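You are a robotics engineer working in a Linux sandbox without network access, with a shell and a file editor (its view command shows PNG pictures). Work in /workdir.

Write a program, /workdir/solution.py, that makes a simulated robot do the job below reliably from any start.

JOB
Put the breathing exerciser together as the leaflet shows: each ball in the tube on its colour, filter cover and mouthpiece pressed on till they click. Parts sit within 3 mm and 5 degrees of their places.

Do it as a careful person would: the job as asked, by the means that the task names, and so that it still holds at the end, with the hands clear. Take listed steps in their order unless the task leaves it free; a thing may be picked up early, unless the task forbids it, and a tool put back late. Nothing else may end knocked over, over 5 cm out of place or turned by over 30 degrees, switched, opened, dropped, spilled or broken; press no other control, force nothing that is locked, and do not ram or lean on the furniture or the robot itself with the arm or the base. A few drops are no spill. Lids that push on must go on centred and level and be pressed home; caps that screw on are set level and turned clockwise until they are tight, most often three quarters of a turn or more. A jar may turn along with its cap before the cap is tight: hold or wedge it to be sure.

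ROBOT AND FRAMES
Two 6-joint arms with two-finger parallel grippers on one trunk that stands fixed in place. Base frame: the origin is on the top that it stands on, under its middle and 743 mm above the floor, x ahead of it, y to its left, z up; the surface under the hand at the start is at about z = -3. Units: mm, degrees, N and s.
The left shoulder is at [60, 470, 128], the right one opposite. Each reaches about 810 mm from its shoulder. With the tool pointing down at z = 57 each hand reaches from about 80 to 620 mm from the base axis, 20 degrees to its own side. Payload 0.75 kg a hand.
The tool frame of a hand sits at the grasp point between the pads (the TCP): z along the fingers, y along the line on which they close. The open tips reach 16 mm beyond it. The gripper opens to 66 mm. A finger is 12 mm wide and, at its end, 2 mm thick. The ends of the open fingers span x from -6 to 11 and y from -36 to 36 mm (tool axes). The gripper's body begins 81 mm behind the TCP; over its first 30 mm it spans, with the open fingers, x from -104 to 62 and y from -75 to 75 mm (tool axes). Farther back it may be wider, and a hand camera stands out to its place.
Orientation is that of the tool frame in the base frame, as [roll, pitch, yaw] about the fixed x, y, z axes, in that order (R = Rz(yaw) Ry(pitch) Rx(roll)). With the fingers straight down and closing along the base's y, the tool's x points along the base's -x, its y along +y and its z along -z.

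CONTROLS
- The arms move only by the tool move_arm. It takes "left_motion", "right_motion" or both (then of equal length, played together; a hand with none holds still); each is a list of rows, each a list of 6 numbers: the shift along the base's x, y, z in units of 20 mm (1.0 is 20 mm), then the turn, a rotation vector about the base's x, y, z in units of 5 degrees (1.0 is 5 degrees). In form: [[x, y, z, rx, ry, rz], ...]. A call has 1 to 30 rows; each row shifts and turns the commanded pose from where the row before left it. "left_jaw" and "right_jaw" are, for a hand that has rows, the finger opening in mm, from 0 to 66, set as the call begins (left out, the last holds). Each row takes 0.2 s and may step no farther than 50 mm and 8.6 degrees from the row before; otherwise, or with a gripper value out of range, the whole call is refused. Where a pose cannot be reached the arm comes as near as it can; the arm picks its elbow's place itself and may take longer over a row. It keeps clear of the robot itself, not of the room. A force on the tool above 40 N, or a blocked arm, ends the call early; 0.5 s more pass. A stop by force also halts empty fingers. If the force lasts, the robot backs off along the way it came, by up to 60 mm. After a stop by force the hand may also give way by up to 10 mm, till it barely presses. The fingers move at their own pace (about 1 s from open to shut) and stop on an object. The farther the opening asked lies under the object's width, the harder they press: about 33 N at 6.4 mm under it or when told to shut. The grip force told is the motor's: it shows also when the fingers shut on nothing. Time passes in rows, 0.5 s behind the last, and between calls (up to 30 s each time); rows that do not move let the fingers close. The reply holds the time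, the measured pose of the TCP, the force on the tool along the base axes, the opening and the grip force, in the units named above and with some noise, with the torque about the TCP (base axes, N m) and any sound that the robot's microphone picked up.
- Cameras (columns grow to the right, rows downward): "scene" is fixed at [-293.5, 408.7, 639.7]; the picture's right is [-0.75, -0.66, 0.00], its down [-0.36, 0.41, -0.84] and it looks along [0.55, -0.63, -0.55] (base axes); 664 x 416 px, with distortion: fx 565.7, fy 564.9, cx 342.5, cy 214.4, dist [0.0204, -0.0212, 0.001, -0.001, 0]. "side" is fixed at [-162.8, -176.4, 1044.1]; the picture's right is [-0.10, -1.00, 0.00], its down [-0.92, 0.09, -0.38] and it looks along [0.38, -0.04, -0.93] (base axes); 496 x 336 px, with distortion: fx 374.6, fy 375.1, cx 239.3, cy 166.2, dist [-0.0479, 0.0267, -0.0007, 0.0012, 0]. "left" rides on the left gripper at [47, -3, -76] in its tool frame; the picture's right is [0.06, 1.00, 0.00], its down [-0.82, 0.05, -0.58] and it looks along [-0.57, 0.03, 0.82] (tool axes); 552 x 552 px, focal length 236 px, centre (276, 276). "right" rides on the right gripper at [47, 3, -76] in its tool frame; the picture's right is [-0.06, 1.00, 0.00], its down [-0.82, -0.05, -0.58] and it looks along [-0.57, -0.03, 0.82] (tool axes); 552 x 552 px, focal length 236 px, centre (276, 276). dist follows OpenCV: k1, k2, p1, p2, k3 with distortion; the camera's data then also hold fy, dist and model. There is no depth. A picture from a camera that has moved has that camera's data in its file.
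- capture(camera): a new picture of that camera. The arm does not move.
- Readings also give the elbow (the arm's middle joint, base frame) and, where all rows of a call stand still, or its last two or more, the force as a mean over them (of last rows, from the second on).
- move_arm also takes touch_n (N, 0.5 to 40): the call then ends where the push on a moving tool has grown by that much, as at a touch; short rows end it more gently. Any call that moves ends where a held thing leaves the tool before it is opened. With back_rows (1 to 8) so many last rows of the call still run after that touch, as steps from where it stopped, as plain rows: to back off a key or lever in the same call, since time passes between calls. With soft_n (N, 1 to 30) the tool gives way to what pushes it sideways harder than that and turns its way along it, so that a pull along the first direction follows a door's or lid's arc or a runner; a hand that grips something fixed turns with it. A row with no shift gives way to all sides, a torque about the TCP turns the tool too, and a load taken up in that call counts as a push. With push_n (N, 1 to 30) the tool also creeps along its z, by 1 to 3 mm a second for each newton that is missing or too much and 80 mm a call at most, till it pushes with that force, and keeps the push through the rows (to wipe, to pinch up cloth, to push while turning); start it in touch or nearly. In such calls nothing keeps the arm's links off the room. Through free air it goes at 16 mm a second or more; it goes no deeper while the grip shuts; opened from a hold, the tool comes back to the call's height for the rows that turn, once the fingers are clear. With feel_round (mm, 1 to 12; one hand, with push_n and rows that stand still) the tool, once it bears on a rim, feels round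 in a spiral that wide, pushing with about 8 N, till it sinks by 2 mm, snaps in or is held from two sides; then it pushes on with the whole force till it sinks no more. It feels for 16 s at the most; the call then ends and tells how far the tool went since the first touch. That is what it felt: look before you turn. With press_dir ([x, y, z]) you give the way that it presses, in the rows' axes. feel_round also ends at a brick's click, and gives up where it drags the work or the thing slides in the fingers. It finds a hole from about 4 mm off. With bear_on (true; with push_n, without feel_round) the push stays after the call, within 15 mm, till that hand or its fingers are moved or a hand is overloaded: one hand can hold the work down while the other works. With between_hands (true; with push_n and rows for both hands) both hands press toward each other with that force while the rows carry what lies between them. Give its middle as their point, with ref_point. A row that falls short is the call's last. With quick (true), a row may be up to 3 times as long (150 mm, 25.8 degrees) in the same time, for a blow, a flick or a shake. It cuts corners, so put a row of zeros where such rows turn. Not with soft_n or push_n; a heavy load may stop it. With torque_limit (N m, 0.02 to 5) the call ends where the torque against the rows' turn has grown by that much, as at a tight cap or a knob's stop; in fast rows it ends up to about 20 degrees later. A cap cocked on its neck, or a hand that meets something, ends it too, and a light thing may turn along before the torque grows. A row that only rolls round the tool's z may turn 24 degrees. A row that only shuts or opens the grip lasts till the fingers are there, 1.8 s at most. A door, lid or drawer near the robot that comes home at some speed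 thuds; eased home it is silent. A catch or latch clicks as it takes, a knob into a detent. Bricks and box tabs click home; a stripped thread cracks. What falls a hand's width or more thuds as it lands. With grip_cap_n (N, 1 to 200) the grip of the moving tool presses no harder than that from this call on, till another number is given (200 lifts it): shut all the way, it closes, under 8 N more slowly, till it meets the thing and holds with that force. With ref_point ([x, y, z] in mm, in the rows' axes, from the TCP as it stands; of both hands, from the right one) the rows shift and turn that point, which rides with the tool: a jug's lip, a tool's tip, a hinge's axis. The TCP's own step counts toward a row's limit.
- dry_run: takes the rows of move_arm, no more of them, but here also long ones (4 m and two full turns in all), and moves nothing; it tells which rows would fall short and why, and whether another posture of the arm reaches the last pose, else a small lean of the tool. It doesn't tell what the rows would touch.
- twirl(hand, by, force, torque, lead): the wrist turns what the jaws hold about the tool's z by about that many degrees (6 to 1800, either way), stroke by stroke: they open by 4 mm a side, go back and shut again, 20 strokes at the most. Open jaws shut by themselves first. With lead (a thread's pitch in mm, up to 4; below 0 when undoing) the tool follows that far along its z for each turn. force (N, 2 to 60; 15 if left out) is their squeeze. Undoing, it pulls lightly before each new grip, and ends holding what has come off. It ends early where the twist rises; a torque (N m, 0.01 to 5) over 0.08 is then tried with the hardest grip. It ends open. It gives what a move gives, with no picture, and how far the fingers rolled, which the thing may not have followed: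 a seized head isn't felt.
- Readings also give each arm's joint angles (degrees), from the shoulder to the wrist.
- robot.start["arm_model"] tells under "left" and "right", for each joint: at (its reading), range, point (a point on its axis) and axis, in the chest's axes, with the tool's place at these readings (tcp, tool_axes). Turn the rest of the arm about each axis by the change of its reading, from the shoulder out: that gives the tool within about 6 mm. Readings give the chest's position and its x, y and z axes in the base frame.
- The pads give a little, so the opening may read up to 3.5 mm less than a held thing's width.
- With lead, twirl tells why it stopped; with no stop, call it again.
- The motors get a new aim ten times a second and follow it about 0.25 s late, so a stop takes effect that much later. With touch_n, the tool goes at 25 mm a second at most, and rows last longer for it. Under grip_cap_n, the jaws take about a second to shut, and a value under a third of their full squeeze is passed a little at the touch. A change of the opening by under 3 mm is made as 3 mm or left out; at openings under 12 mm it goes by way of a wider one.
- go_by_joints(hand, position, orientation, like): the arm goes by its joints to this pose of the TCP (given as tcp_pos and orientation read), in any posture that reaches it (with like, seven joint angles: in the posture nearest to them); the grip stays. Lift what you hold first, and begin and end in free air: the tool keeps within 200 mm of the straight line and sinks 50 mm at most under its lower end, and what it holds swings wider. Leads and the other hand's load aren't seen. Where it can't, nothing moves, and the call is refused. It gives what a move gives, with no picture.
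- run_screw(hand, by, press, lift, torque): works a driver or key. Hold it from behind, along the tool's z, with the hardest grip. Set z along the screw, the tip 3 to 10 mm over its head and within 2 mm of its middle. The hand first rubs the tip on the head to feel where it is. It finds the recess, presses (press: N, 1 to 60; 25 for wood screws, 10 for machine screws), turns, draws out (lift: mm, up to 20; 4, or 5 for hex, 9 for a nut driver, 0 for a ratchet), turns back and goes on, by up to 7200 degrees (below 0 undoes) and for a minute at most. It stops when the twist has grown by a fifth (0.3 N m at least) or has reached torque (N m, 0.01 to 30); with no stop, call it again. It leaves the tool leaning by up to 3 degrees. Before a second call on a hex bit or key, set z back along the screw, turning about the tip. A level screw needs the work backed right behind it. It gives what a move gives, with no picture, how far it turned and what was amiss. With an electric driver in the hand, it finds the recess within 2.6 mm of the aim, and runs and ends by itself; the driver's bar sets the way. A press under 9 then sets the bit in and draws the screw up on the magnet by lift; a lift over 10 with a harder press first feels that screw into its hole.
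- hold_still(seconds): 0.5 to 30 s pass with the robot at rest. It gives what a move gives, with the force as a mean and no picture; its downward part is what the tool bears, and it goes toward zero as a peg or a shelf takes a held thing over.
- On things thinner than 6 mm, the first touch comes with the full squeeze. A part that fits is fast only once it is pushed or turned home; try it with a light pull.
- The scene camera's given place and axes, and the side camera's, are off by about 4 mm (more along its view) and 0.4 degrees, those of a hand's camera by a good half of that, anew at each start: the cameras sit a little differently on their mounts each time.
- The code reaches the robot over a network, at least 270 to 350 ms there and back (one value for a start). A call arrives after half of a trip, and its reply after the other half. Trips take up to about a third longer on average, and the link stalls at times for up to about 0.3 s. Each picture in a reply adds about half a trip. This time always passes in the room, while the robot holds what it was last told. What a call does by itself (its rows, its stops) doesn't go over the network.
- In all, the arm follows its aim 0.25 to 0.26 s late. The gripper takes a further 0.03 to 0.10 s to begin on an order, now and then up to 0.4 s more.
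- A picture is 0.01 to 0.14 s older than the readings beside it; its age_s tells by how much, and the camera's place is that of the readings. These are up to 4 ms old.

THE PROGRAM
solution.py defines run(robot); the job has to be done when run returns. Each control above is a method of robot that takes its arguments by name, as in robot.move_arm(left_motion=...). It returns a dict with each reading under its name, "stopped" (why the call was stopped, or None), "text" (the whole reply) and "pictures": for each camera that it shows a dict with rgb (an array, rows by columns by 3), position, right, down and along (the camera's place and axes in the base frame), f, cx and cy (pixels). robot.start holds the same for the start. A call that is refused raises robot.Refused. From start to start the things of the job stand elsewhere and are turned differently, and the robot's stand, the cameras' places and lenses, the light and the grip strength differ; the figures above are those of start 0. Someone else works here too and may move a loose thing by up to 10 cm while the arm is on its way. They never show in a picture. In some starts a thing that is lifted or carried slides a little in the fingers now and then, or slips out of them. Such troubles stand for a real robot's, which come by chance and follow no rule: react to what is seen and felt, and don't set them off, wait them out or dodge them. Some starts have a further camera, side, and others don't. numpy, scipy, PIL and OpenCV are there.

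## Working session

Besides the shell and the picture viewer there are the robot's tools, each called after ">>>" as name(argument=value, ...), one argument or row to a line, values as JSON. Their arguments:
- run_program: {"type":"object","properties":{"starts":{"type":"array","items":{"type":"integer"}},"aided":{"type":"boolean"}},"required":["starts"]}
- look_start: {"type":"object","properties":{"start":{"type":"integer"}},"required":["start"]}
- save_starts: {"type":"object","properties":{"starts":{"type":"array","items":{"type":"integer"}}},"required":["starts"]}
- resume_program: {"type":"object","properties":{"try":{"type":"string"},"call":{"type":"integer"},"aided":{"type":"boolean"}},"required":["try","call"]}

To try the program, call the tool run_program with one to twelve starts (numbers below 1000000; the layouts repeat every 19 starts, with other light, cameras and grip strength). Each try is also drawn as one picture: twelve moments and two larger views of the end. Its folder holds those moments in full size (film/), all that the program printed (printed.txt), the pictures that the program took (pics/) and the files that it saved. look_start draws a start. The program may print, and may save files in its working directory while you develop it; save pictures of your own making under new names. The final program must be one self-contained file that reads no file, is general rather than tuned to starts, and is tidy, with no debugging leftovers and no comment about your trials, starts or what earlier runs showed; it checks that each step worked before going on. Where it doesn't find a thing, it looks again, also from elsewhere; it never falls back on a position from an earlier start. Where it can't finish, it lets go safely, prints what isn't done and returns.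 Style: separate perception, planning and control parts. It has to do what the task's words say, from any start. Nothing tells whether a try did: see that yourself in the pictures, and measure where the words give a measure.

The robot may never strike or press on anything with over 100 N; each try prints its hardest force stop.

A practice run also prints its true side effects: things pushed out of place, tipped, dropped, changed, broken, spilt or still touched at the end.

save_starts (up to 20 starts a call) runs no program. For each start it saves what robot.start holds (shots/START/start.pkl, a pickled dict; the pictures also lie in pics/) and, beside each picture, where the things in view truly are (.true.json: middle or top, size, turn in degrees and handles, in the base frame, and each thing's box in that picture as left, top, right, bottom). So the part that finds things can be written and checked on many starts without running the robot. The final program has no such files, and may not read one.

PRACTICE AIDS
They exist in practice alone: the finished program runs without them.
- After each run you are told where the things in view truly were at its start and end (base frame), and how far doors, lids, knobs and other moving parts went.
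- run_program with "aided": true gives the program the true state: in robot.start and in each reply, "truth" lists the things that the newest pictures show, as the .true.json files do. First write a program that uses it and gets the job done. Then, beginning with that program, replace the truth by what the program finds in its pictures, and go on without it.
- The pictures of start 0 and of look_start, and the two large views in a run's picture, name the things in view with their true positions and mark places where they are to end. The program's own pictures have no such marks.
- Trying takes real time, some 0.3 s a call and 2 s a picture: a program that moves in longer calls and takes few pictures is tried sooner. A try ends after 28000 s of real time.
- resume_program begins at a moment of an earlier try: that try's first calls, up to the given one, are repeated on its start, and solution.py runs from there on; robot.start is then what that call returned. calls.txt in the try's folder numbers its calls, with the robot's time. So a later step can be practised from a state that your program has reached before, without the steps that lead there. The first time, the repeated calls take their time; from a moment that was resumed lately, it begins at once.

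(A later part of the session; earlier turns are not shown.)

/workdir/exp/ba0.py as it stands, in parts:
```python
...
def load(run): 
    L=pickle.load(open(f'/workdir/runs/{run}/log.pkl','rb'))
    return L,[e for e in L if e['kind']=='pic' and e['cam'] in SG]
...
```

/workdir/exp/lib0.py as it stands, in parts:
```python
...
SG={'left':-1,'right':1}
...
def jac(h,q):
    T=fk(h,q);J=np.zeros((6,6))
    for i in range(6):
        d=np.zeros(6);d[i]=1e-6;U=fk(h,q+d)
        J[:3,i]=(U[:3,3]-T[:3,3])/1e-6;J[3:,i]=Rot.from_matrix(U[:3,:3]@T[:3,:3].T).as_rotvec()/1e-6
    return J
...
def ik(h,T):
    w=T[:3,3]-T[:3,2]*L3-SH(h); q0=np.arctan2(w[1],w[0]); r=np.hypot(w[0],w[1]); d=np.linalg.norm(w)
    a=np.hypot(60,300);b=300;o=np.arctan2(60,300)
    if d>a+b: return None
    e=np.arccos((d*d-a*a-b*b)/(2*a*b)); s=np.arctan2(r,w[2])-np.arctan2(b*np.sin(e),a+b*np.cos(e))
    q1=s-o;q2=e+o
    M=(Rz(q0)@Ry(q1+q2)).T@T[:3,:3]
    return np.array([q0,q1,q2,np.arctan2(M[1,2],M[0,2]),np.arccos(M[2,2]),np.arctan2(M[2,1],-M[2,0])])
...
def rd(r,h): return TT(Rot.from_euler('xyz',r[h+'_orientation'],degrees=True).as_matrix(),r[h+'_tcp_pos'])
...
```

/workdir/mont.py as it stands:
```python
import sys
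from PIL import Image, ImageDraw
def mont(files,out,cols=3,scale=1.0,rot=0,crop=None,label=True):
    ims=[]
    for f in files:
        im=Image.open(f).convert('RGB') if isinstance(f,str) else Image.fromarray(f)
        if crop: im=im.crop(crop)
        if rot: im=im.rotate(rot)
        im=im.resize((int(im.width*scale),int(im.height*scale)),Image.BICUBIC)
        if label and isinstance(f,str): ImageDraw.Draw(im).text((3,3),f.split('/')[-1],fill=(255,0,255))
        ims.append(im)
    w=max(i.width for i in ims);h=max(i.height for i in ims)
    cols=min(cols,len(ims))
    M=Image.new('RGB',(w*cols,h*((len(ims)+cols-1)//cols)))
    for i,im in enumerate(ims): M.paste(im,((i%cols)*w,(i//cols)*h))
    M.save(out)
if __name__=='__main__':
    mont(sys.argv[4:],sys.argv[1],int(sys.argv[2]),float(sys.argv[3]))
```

View /workdir/tmp/a.png

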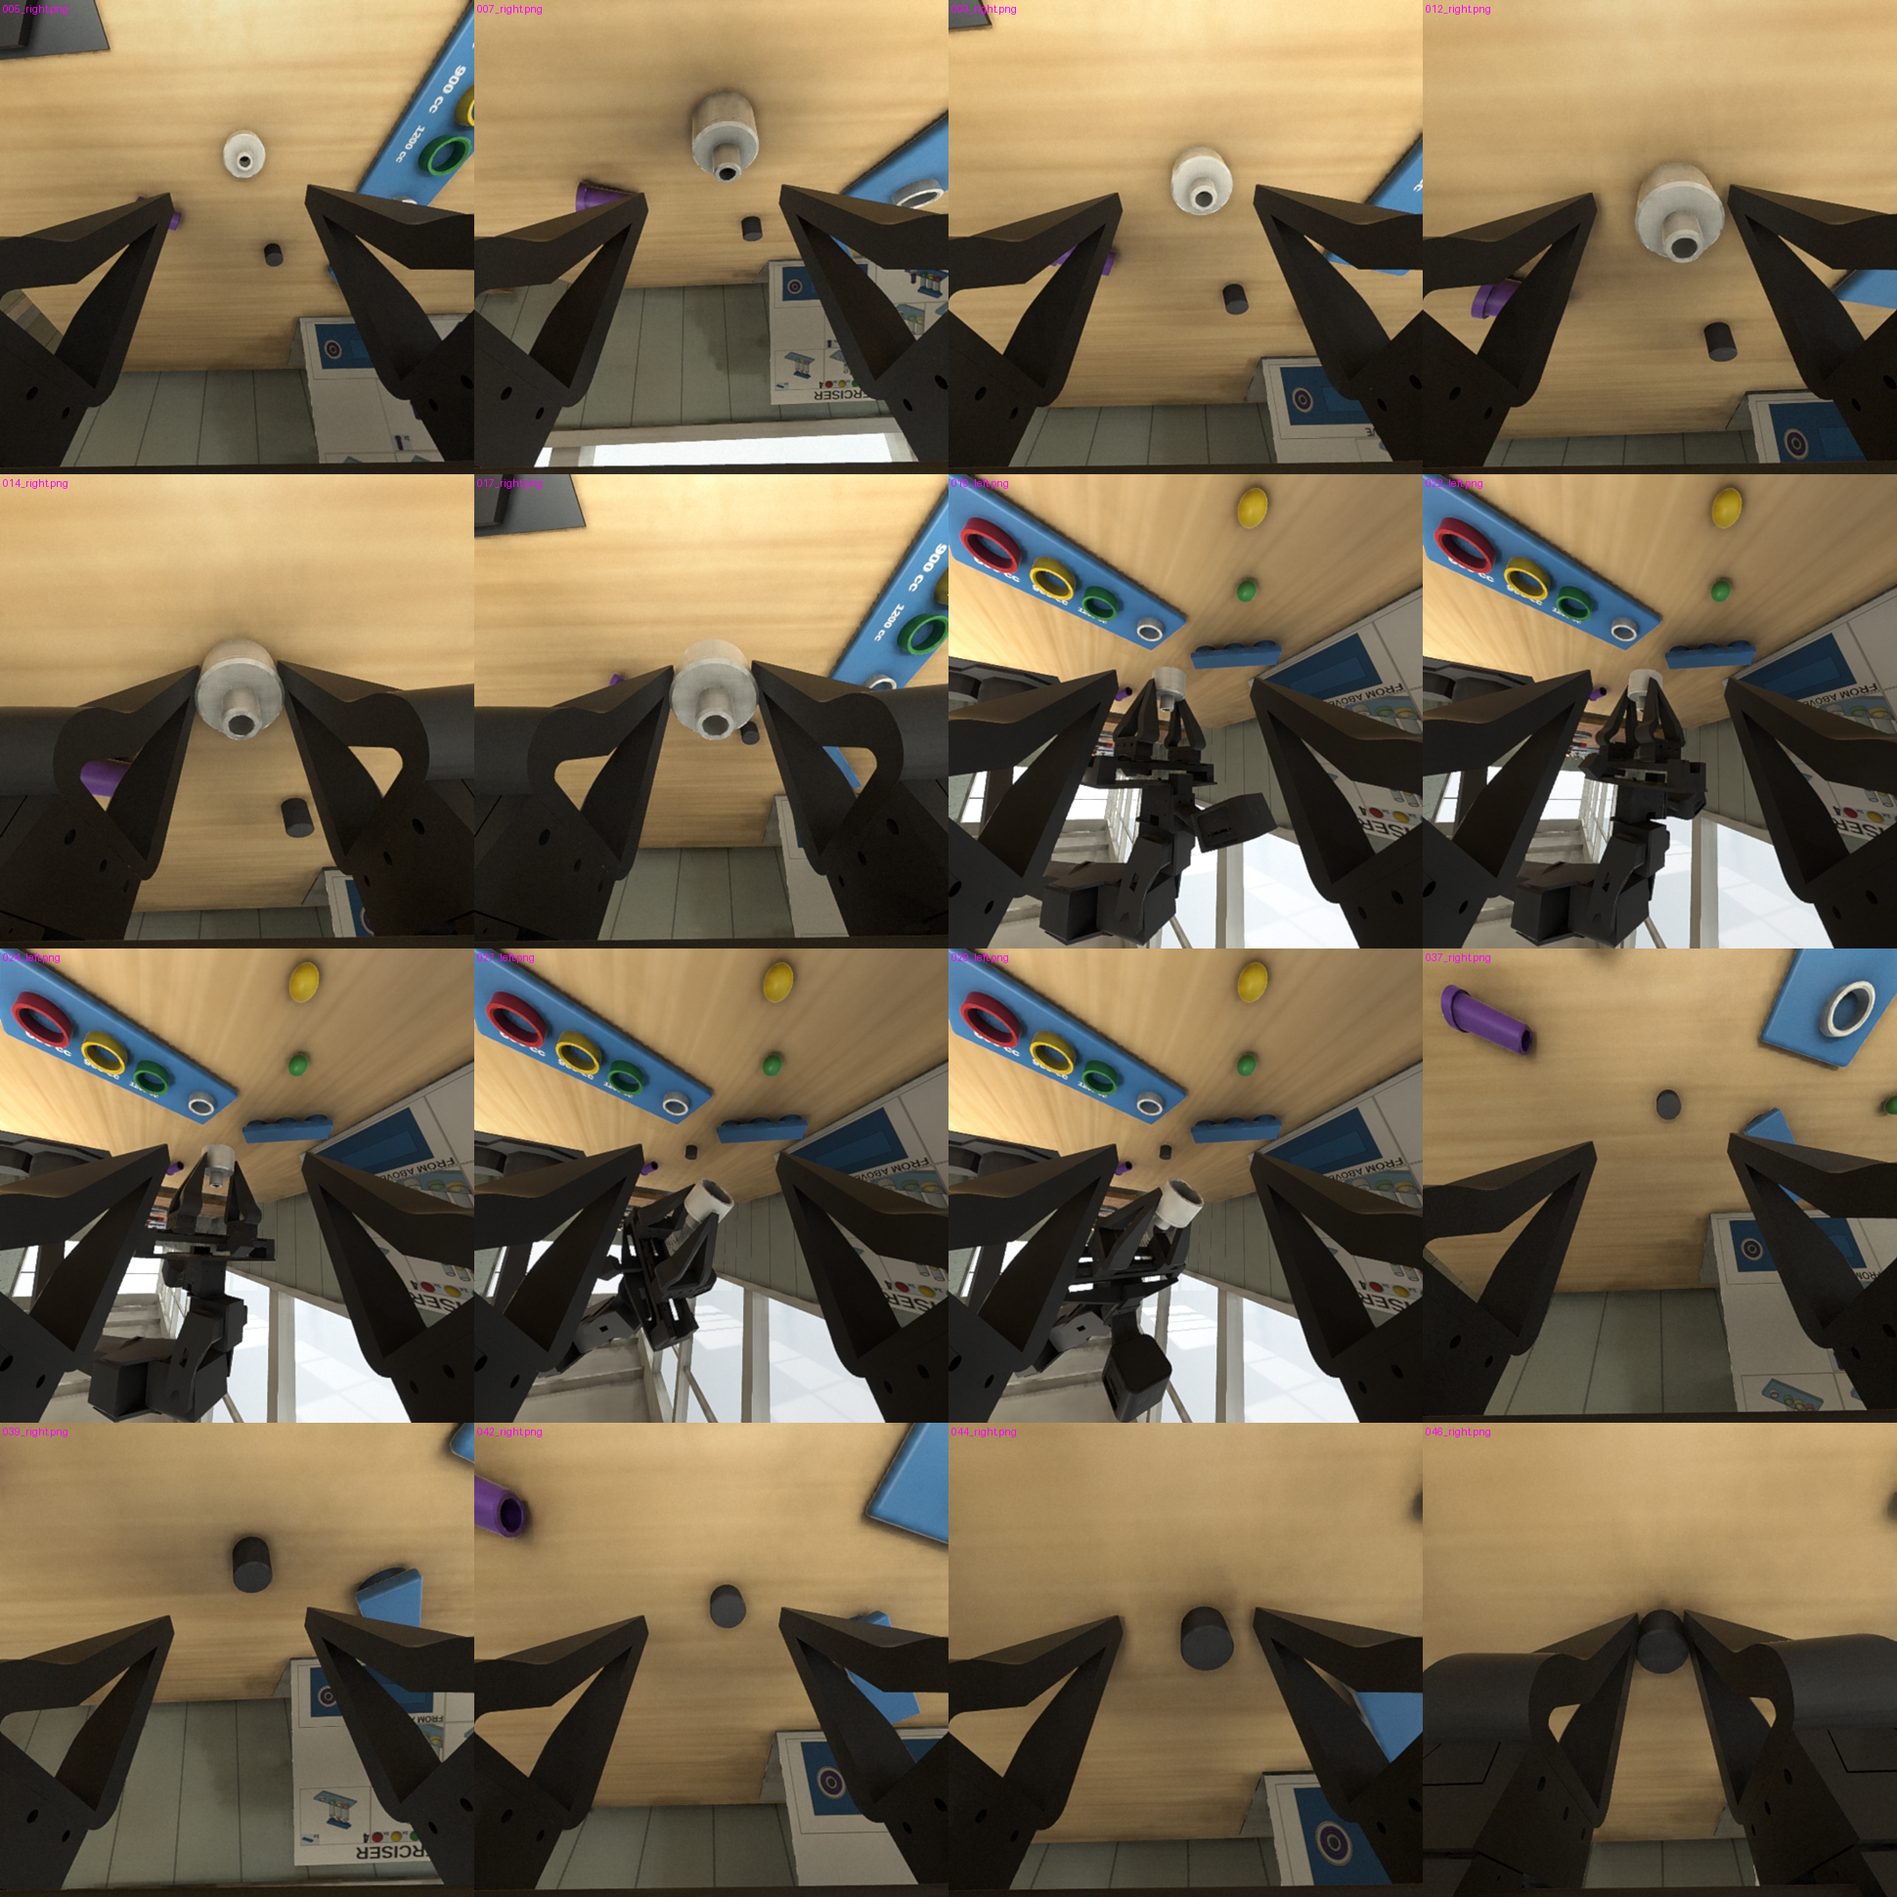

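View /workdir/tmp/b.png

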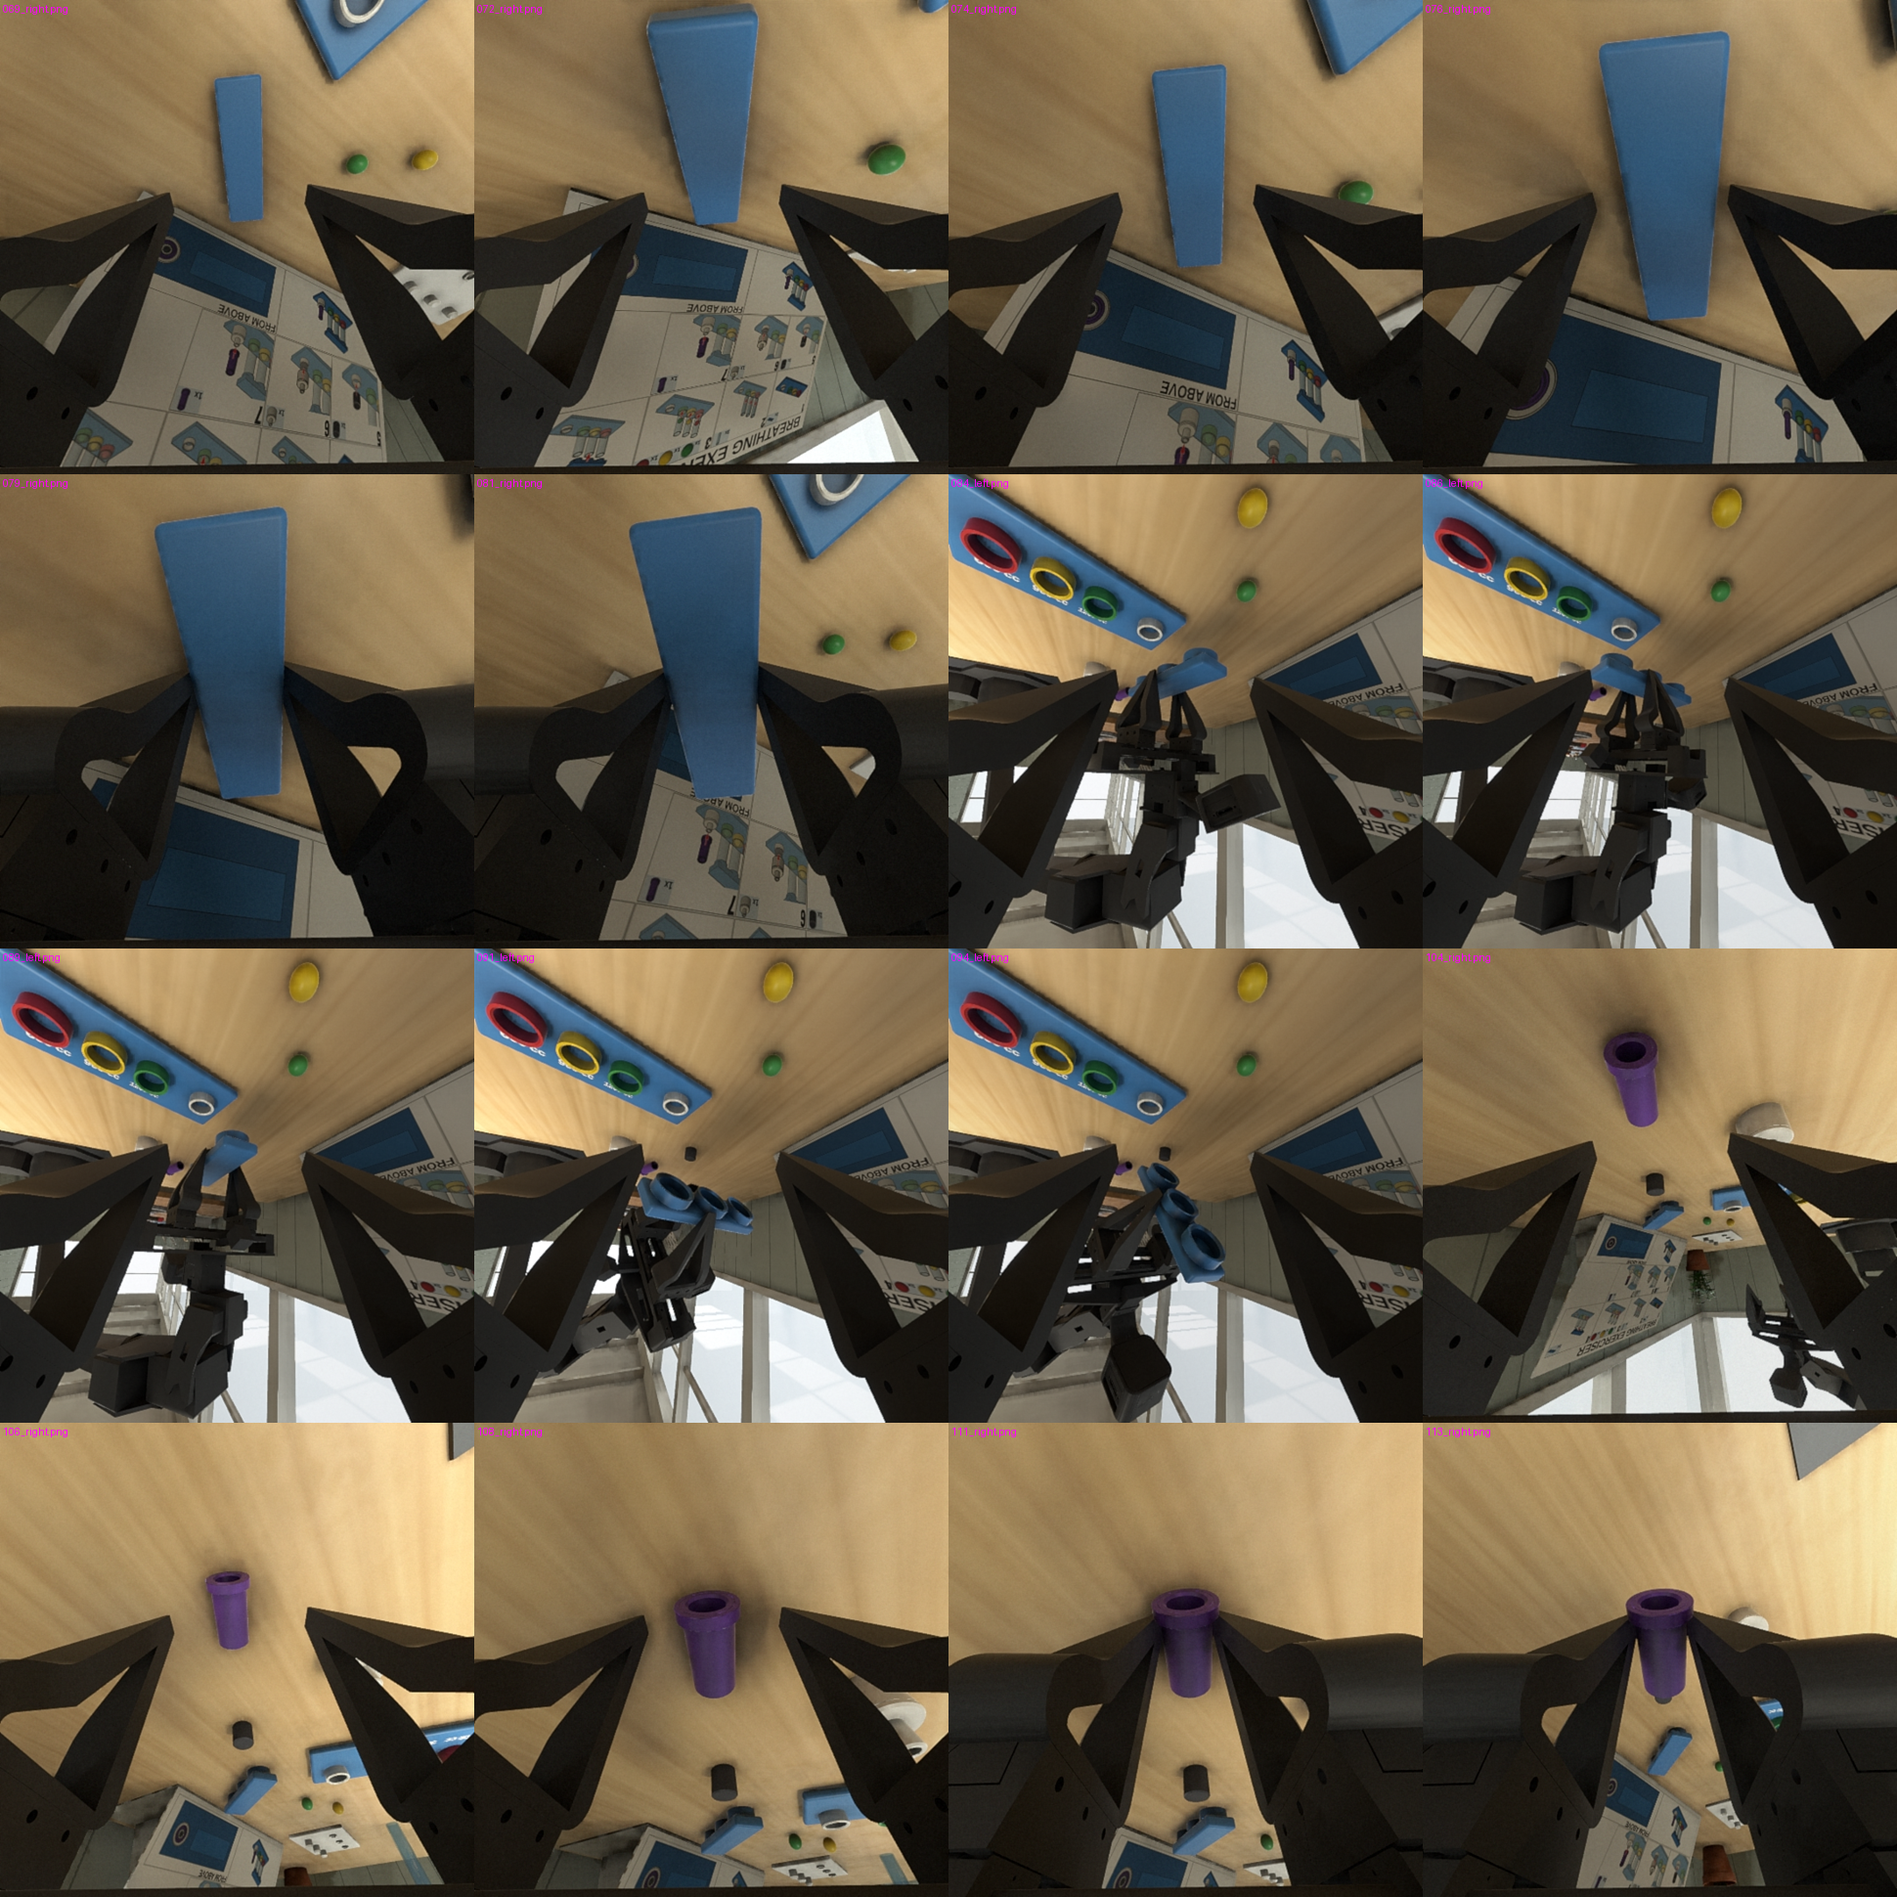

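View /workdir/tmp/d.png

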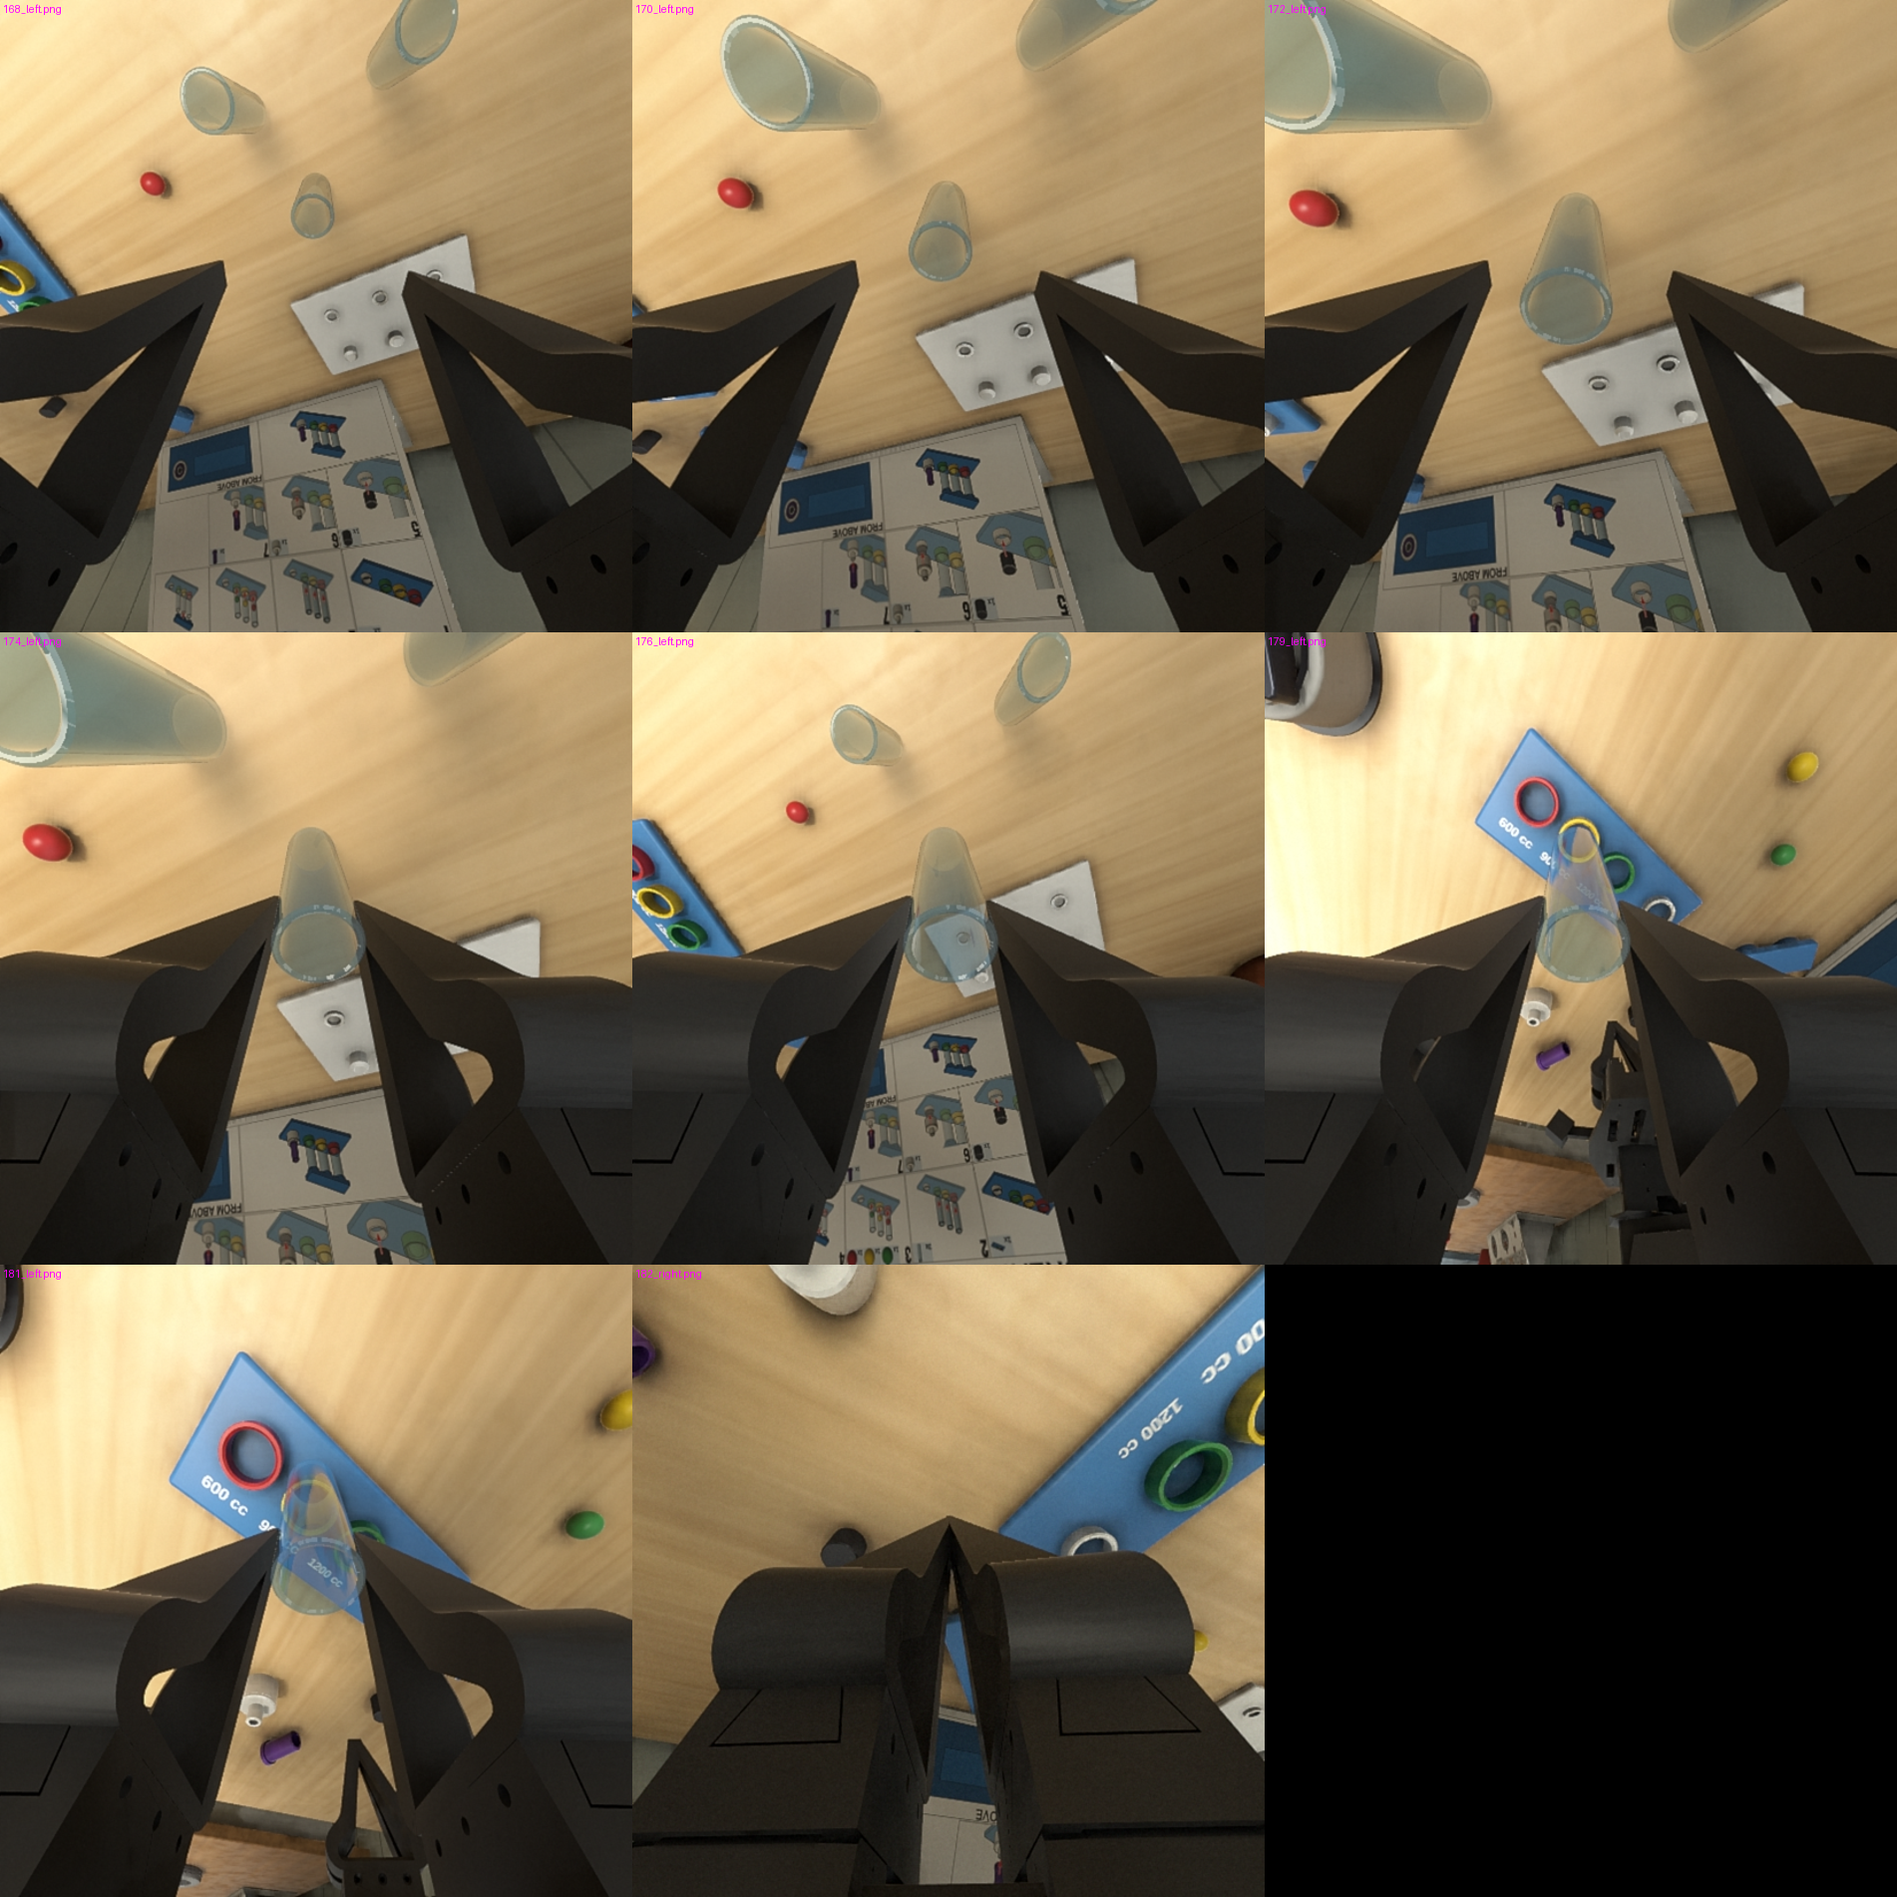

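```bash
cd /workdir; python3 -c "
from mont import *
import glob
F=[f for f in sorted(glob.glob('runs/004_start1/pics/*.png')) if '000_' not in f]
mont(F[45:59],'tmp/c.png',5,1.6,180,(150,110,400,460))"
cat > exp/an1.py <<'EOF'
from fit0 import *
for run in sys.argv[1:]:
  L,P=load(run);prev={h:ik(h,rd(L[0]['r'],h)) for h in SG}
  for e in L:
    if e['kind']!='move': continue
    h='left' if 'left_motion' in e['k'] else 'right'
    qc=ik(h,e['cmd'][h]);T=rd(e['r'],h);q=ik(h,T);J=jac(h,q);J[:3]/=1000
    tau=J.T@np.r_[e['r'][h+'_wrist_force'],e['r'][h+'_moment']]
    print(h[0],np.degrees(q).round(0),np.sign(np.round(qc-prev[h],3)).astype(int),'err',np.degrees(q-qc),(T-e['cmd'][h])[:3,3].round(1),'tau',tau);prev[h]=qc
EOF
cd exp; python3 an1.py 004_start1 | head -50
```

```text
l [-52.   5. 106. -22.  32.  34.] [ 1 -1  1 -1 -1  1] err [ 0.63  0.93 -0.61 -2.37  1.87  2.19] [-1.   0.2 -5.9] tau [ 0.35  0.11 -1.8  -0.05 -0.99  0.02]
r [ 48. -11. 118.  -4.  75.  45.] [-1 -1  1 -1 -1 -1] err [-0.04 -0.02 -0.15  0.3   0.56 -0.32] [-1.4 -0.4  0.8] tau [ 0.12 -0.15 -1.58  0.06 -0.8   0.03]
r [ 69. -13. 141. -43.  48.  91.] [ 1 -1  1 -1 -1  1] err [ 0.15 -0.6   0.51 -0.15  0.23 -0.05] [-1.1 -2.7  0.6] tau [ 0.44  0.16 -0.98 -0.05 -0.6   0.03]
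r [ 48.  -6. 128.  -5.  58.  45.] [-1  1 -1  1  1 -1] err [ 0.22 -1.32  1.32 -0.24 -0.34  0.07] [-4.1 -4.   0.8] tau [ 0.26  0.25  1.48  0.18  0.63 -0.02]
r [ 48.   0. 132.  -4.  47.  45.] [ 0  1  1  0 -1  0] err [-0.08 -1.66  0.83  0.01 -0.07  0.18] [-1.4 -2.2  5.1] tau [-0.01 -0.87 -1.22  0.04 -0.22  0.05]
r [ 48.   1. 132.  -4.  47.  45.] [0 0 0 0 0 0] err [-0.09 -1.48  0.84  0.09 -0.06 -0.18] [-1.8 -2.4  4.2] tau [ 0.19 -0.87 -0.6   0.07  0.21 -0.  ]
r [ 48. -11. 119.  -4.  74.  45.] [ 0 -1 -1  0  1  0] err [ 0.09 -0.15  0.99  0.27 -0.17 -0.33] [-4.  -2.4 -4.2] tau [-0.1   0.69  0.45  0.04 -0.28  0.05]
r [ 54.  32.  67.  -4.  82. -14.] [ 1  1 -1  0  1 -1] err [-0.23 -0.44  1.24  0.82 -0.33 -0.26] [-3.  -2.8 -2.7] tau [ 0.15  1.25  2.37  0.17  1.34 -0.01]
r [55. 32. 67. -5. 82. 77.] [0 0 0 0 0 1] err [ 0.08 -0.24  1.02 -0.55 -0.63  0.23] [-0.2 -2.3 -3. ] tau [ 0.22 -0.69 -1.1   0.02 -0.61 -0.03]
r [ 55.  33.  66.  -5.  84. 151.] [0 0 0 0 0 1] err [ 0.27  0.29  0.   -0.84  1.09  0.12] [-1.7 -3.4 -2.2] tau [-0.14 -0.07  0.81 -0.06  0.8  -0.02]
r [ 53.  10. 105.  23.  20.  54.] [-1 -1  1  1 -1 -1] err [ 0.29  0.91  0.37 -2.16 -0.31  2.69] [ -0.6  -1.  -11.4] tau [-0.58  1.   -1.16  0.01 -0.7   0.01]
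r [ 53.  10. 105.  28.  21. -41.] [ 0  0  0  0  0 -1] err [-0.18  0.81  0.72  2.29  0.75 -2.22] [ -4.1  -2.  -13.1] tau [ 0.56  1.3   0.79 -0.05  0.18 -0.05]
r [ 48. -11. 118.  -4.  74.  45.] [-1 -1  1 -1  1  1] err [ 0.16 -0.31  0.27  0.01 -0.11  0.1 ] [-1.3 -0.2  0.2] tau [-0.18 -0.07 -1.57 -0.17 -1.11 -0.02]
r [ 48.   0. 132.  -5.  48.  45.] [ 0  1  1  0 -1  0] err [ 0.03 -1.71  0.78 -0.08  0.11  0.34] [-1.7 -2.1  5.6] tau [-0.21 -0.43 -0.8  -0.07 -0.18  0.03]
r [ 48.   1. 132.  -5.  47.  45.] [0 0 0 0 0 0] err [ 0.03 -1.33  0.75 -0.1   0.03  0.27] [-1.8 -2.3  3.8] tau [-0.03 -0.41 -0.11 -0.08  0.14 -0.03]
r [ 48. -11. 119.  -4.  74.  45.] [ 0 -1 -1  0  1  0] err [ 0.22 -0.18  1.05  0.21 -0.26  0.02] [-4.3 -2.1 -4.4] tau [ 0.05  0.56  0.34  0.17 -0.26  0.03]
r [38. 11. 92. -4. 78. 34.] [-1  1 -1  0  1 -1] err [ 0.05 -1.07  1.72  0.16 -0.98  0.15] [-4.4 -2.2 -1.2] tau [-0.12  0.28  1.67 -0.01  0.92  0.  ]
r [ 49.   5. 121. -40.  40.  70.] [ 1 -1  1 -1 -1  1] err [-0.1   0.07  0.66  0.03 -0.26 -0.07] [-2.1 -2.6 -4. ] tau [ 0.29  0.22 -1.62 -0.2  -0.85  0.04]
r [ 38.  15. 101.  -4.  65.  34.] [-1  1 -1  1  1 -1] err [ 0.08 -1.03  1.59 -0.04 -0.54  0.06] [-5.2 -3.4 -0.1] tau [ 0.03 -0.14  1.47  0.04  0.97  0.02]
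r [ 38.  20. 104.  -5.  56.  35.] [ 0  1  1  0 -1  0] err [ 0.05 -1.09  0.88 -0.08 -0.22  0.33] [-2.3 -1.6  4. ] tau [-0.2  -0.72 -0.6  -0.12 -0.01 -0.02]
r [ 38.  20. 104.  -4.  56.  35.] [0 0 0 0 0 0] err [ 0.01 -1.01  0.96 -0.02 -0.3   0.27] [-2.6 -1.9  3.1] tau [-0.14 -0.58 -0.15 -0.15  0.1  -0.05]
r [37. 12. 92. -4. 78. 34.] [ 0 -1 -1  0  1  0] err [-0.1   0.33  1.5   0.28 -0.73 -0.33] [ -3.7  -2.5 -10. ] tau [ 0.13  0.9   0.22  0.12 -0.41 -0.  ]
r [ 54.  32.  67.  -4.  83. -14.] [ 1  1 -1  0  1 -1] err [-0.03 -0.67  1.31  0.8  -0.06 -0.07] [-5.  -2.7 -1. ] tau [-0.29  1.07  2.36  0.02  1.41  0.05]
r [55. 32. 67. -5. 82. 76.] [0 0 0 0 0 1] err [ 0.04 -0.52  1.16 -0.36 -0.47 -0.16] [-1.  -3.  -1.3] tau [-0.37 -0.36  0.05 -0.14  0.2  -0.02]
r [ 55.  33.  66.  -5.  84. 151.] [0 0 0 0 0 1] err [ 0.31  0.14  0.17 -0.88  1.16  0.17] [-2.4 -4.  -1.7] tau [0.01 0.45 1.8  0.05 1.25 0.  ]
r [ 53.  10. 105.  24.  20.  53.] [-1 -1  1  1 -1 -1] err [ 0.5   0.75  0.6  -1.4  -0.46  1.84] [ -3.1   0.  -10.9] tau [-0.26  0.58 -1.44 -0.   -0.7  -0.06]
r [ 53.  10. 105.  27.  21. -41.] [ 0  0  0  0  0 -1] err [-0.19  0.65  0.78  2.11  0.76 -1.48] [ -4.1  -2.5 -12.2] tau [-0.3   1.24  0.23  0.01 -0.06  0.05]
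r [38. 11. 92. -4. 78. 34.] [-1  1 -1 -1  1  1] err [ 0.19 -1.08  1.51  0.25 -0.47  0.04] [-5.8 -1.7 -0.1] tau [0.16 0.36 1.32 0.22 0.61 0.02]
r [ 38.  20. 104.  -4.  56.  35.] [ 0  1  1  0 -1  0] err [ 0.   -1.04  0.82  0.09 -0.18  0.29] [-2.3 -1.4  3.9] tau [ 0.08 -0.55 -0.79  0.03 -0.21  0.02]
r [ 37.  20. 105.  -4.  56.  35.] [0 0 0 0 0 0] err [-0.02 -1.06  1.05  0.15 -0.31  0.24] [-3.1 -2.   3. ] tau [-0.16 -0.79 -0.86 -0.11 -0.15 -0.02]
r [38. 12. 92. -4. 78. 34.] [ 0 -1 -1  0  1  0] err [ 0.1   0.38  1.46  0.22 -0.65  0.08] [ -4.4  -1.6 -10.1] tau [-0.11  1.02  0.31  0.05 -0.4   0.03]
r [ 44.  47.  33.  -4. 102.   6.] [ 1  1 -1  0  1 -1] err [-0.14 -0.85  2.17  0.63 -0.83  0.11] [-2.6 -1.4 -3. ] tau [0.11 0.92 2.17 0.04 2.11 0.02]
r [ 46.  25.  92. -12.  36.  13.] [ 1 -1  1 -1 -1  1] err [-0.17  0.99  0.51  1.14 -0.1  -1.05] [ -3.2  -2.2 -13. ] tau [ 0.28  0.8  -1.6  -0.08 -1.14 -0.04]
r [44. 45. 51. -4. 86.  6.] [-1  1 -1  1  1 -1] err [ 0.04 -0.8   1.95  0.37 -0.66  0.17] [-4.5 -2.  -2.5] tau [-0.31  1.21  2.55 -0.12  1.85 -0.02]
r [44. 47. 57. -4. 77.  5.] [ 0  1  1  0 -1  0] err [-0.07 -0.81  1.16  0.83 -0.34 -0.05] [-3.5 -0.3  1.7] tau [-0.32 -1.2  -0.85 -0.15 -0.1   0.  ]
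r [44. 47. 57. -4. 77.  5.] [0 0 0 0 0 0] err [-0.07 -0.65  1.26  0.84 -0.5  -0.04] [-3.7 -0.4 -0.4] tau [-0.02 -5.15 -3.89 -0.28 -0.93  0.02]
r [ 44.  47.  35.  -4. 101.   6.] [ 0 -1 -1  0  1  0] err [ 0.04 -0.62  3.74  0.63 -1.72  0.05] [ -4.5  -0.8 -13.2] tau [ 0.24  1.34  1.11  0.11  0.45 -0.03]
r [ 54.  34.  67.  -4.  83. -14.] [ 1 -1  1  0 -1 -1] err [-0.21  1.31  0.56  0.94  0.19 -0.17] [ -3.3  -2.3 -14.5] tau [ 0.23  0.2  -2.15 -0.02 -1.88 -0.04]
r [55. 33. 67. -5. 82. 77.] [0 0 0 0 0 1] err [ 0.22  0.68  1.27 -0.42 -0.62  0.53] [ -2.5  -2.6 -12.4] tau [ 0.39 -0.17 -2.1   0.08 -1.62 -0.  ]
r [ 55.  33.  66.  -5.  84. 152.] [0 0 0 0 0 1] err [ 0.41  0.76  0.18 -0.8   1.06  0.49] [-3.3 -3.3 -7.2] tau [-0.38  1.43  1.67 -0.12  0.66  0.01]
r [ 53.  10. 105.  23.  20.  54.] [-1 -1  1  1 -1 -1] err [ 0.57  0.7   0.69 -2.22 -0.43  2.93] [ -3.3  -0.7 -11.5] tau [-0.57  1.01 -1.05 -0.01 -0.64 -0.01]
r [ 53.  10. 105.  26.  21. -39.] [ 0  0  0  0  0 -1] err [ 0.09  0.65  0.82  0.93  0.52 -0.14] [ -4.8  -2.  -12.6] tau [-0.11  1.34  0.9  -0.02  0.15  0.06]
r [ 44.  46.  34.  -4. 101.   6.] [-1  1 -1 -1  1  1] err [-0.02 -1.57  3.38  0.61 -1.52  0.07] [-4.  -1.2 -2.3] tau [ 0.19  1.06  2.02  0.15  1.79 -0.  ]
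r [44. 47. 58. -4. 76.  5.] [ 0  1  1  0 -1  0] err [-0.12 -1.38  2.25  0.81 -0.97 -0.16] [-4.5 -2.   1.6] tau [ 0.24 -0.92 -0.5   0.08  0.05  0.03]
r [44. 47. 58. -4. 76.  5.] [0 0 0 0 0 0] err [-0.11 -1.22  2.29  0.83 -0.97 -0.15] [-5.  -2.2 -0.1] tau [-0.13  0.11  1.09 -0.03  0.88  0.01]
r [ 44.  47.  35.  -4. 101.   6.] [ 0 -1 -1  0  1  0] err [-0.03 -0.95  3.59  0.8  -1.56  0.1 ] [-4.6 -1.  -9.3] tau [ 0.11  1.18  1.33  0.13  0.83 -0.04]
r [ 23. -12. 119.  -4.  75. -41.] [-1 -1  1  0 -1 -1] err [-0.48  0.37 -0.33  0.91  1.19 -0.34] [-2.6 -0.4 -0.2] tau [ 0.    0.05 -1.32  0.01 -0.75  0.03]
r [  6. -19. 146.  33.  44. -84.] [-1 -1  1  1 -1 -1] err [-0.67 -0.37 -0.12  0.04  2.   -0.03] [-4.3 -0.5  1.7] tau [-0.02 -0.22 -1.26  0.15 -0.46 -0.08]
r [ 23.  -8. 130.  -3.  60. -42.] [ 1  1 -1 -1  1  1] err [-0.86 -1.07  0.65  1.47  1.19 -1.32] [-7.  -2.7  2.1] tau [-0.02  0.    1.09  0.06  0.54  0.02]
r [ 23.  -0. 134.  -3.  48. -42.] [ 0  1  1  0 -1  0] err [-0.85 -1.27  0.14  1.22  1.39 -1.17] [-2.9 -2.5  5.5] tau [-0.19 -0.68 -0.84 -0.09 -0.08  0.01]
```

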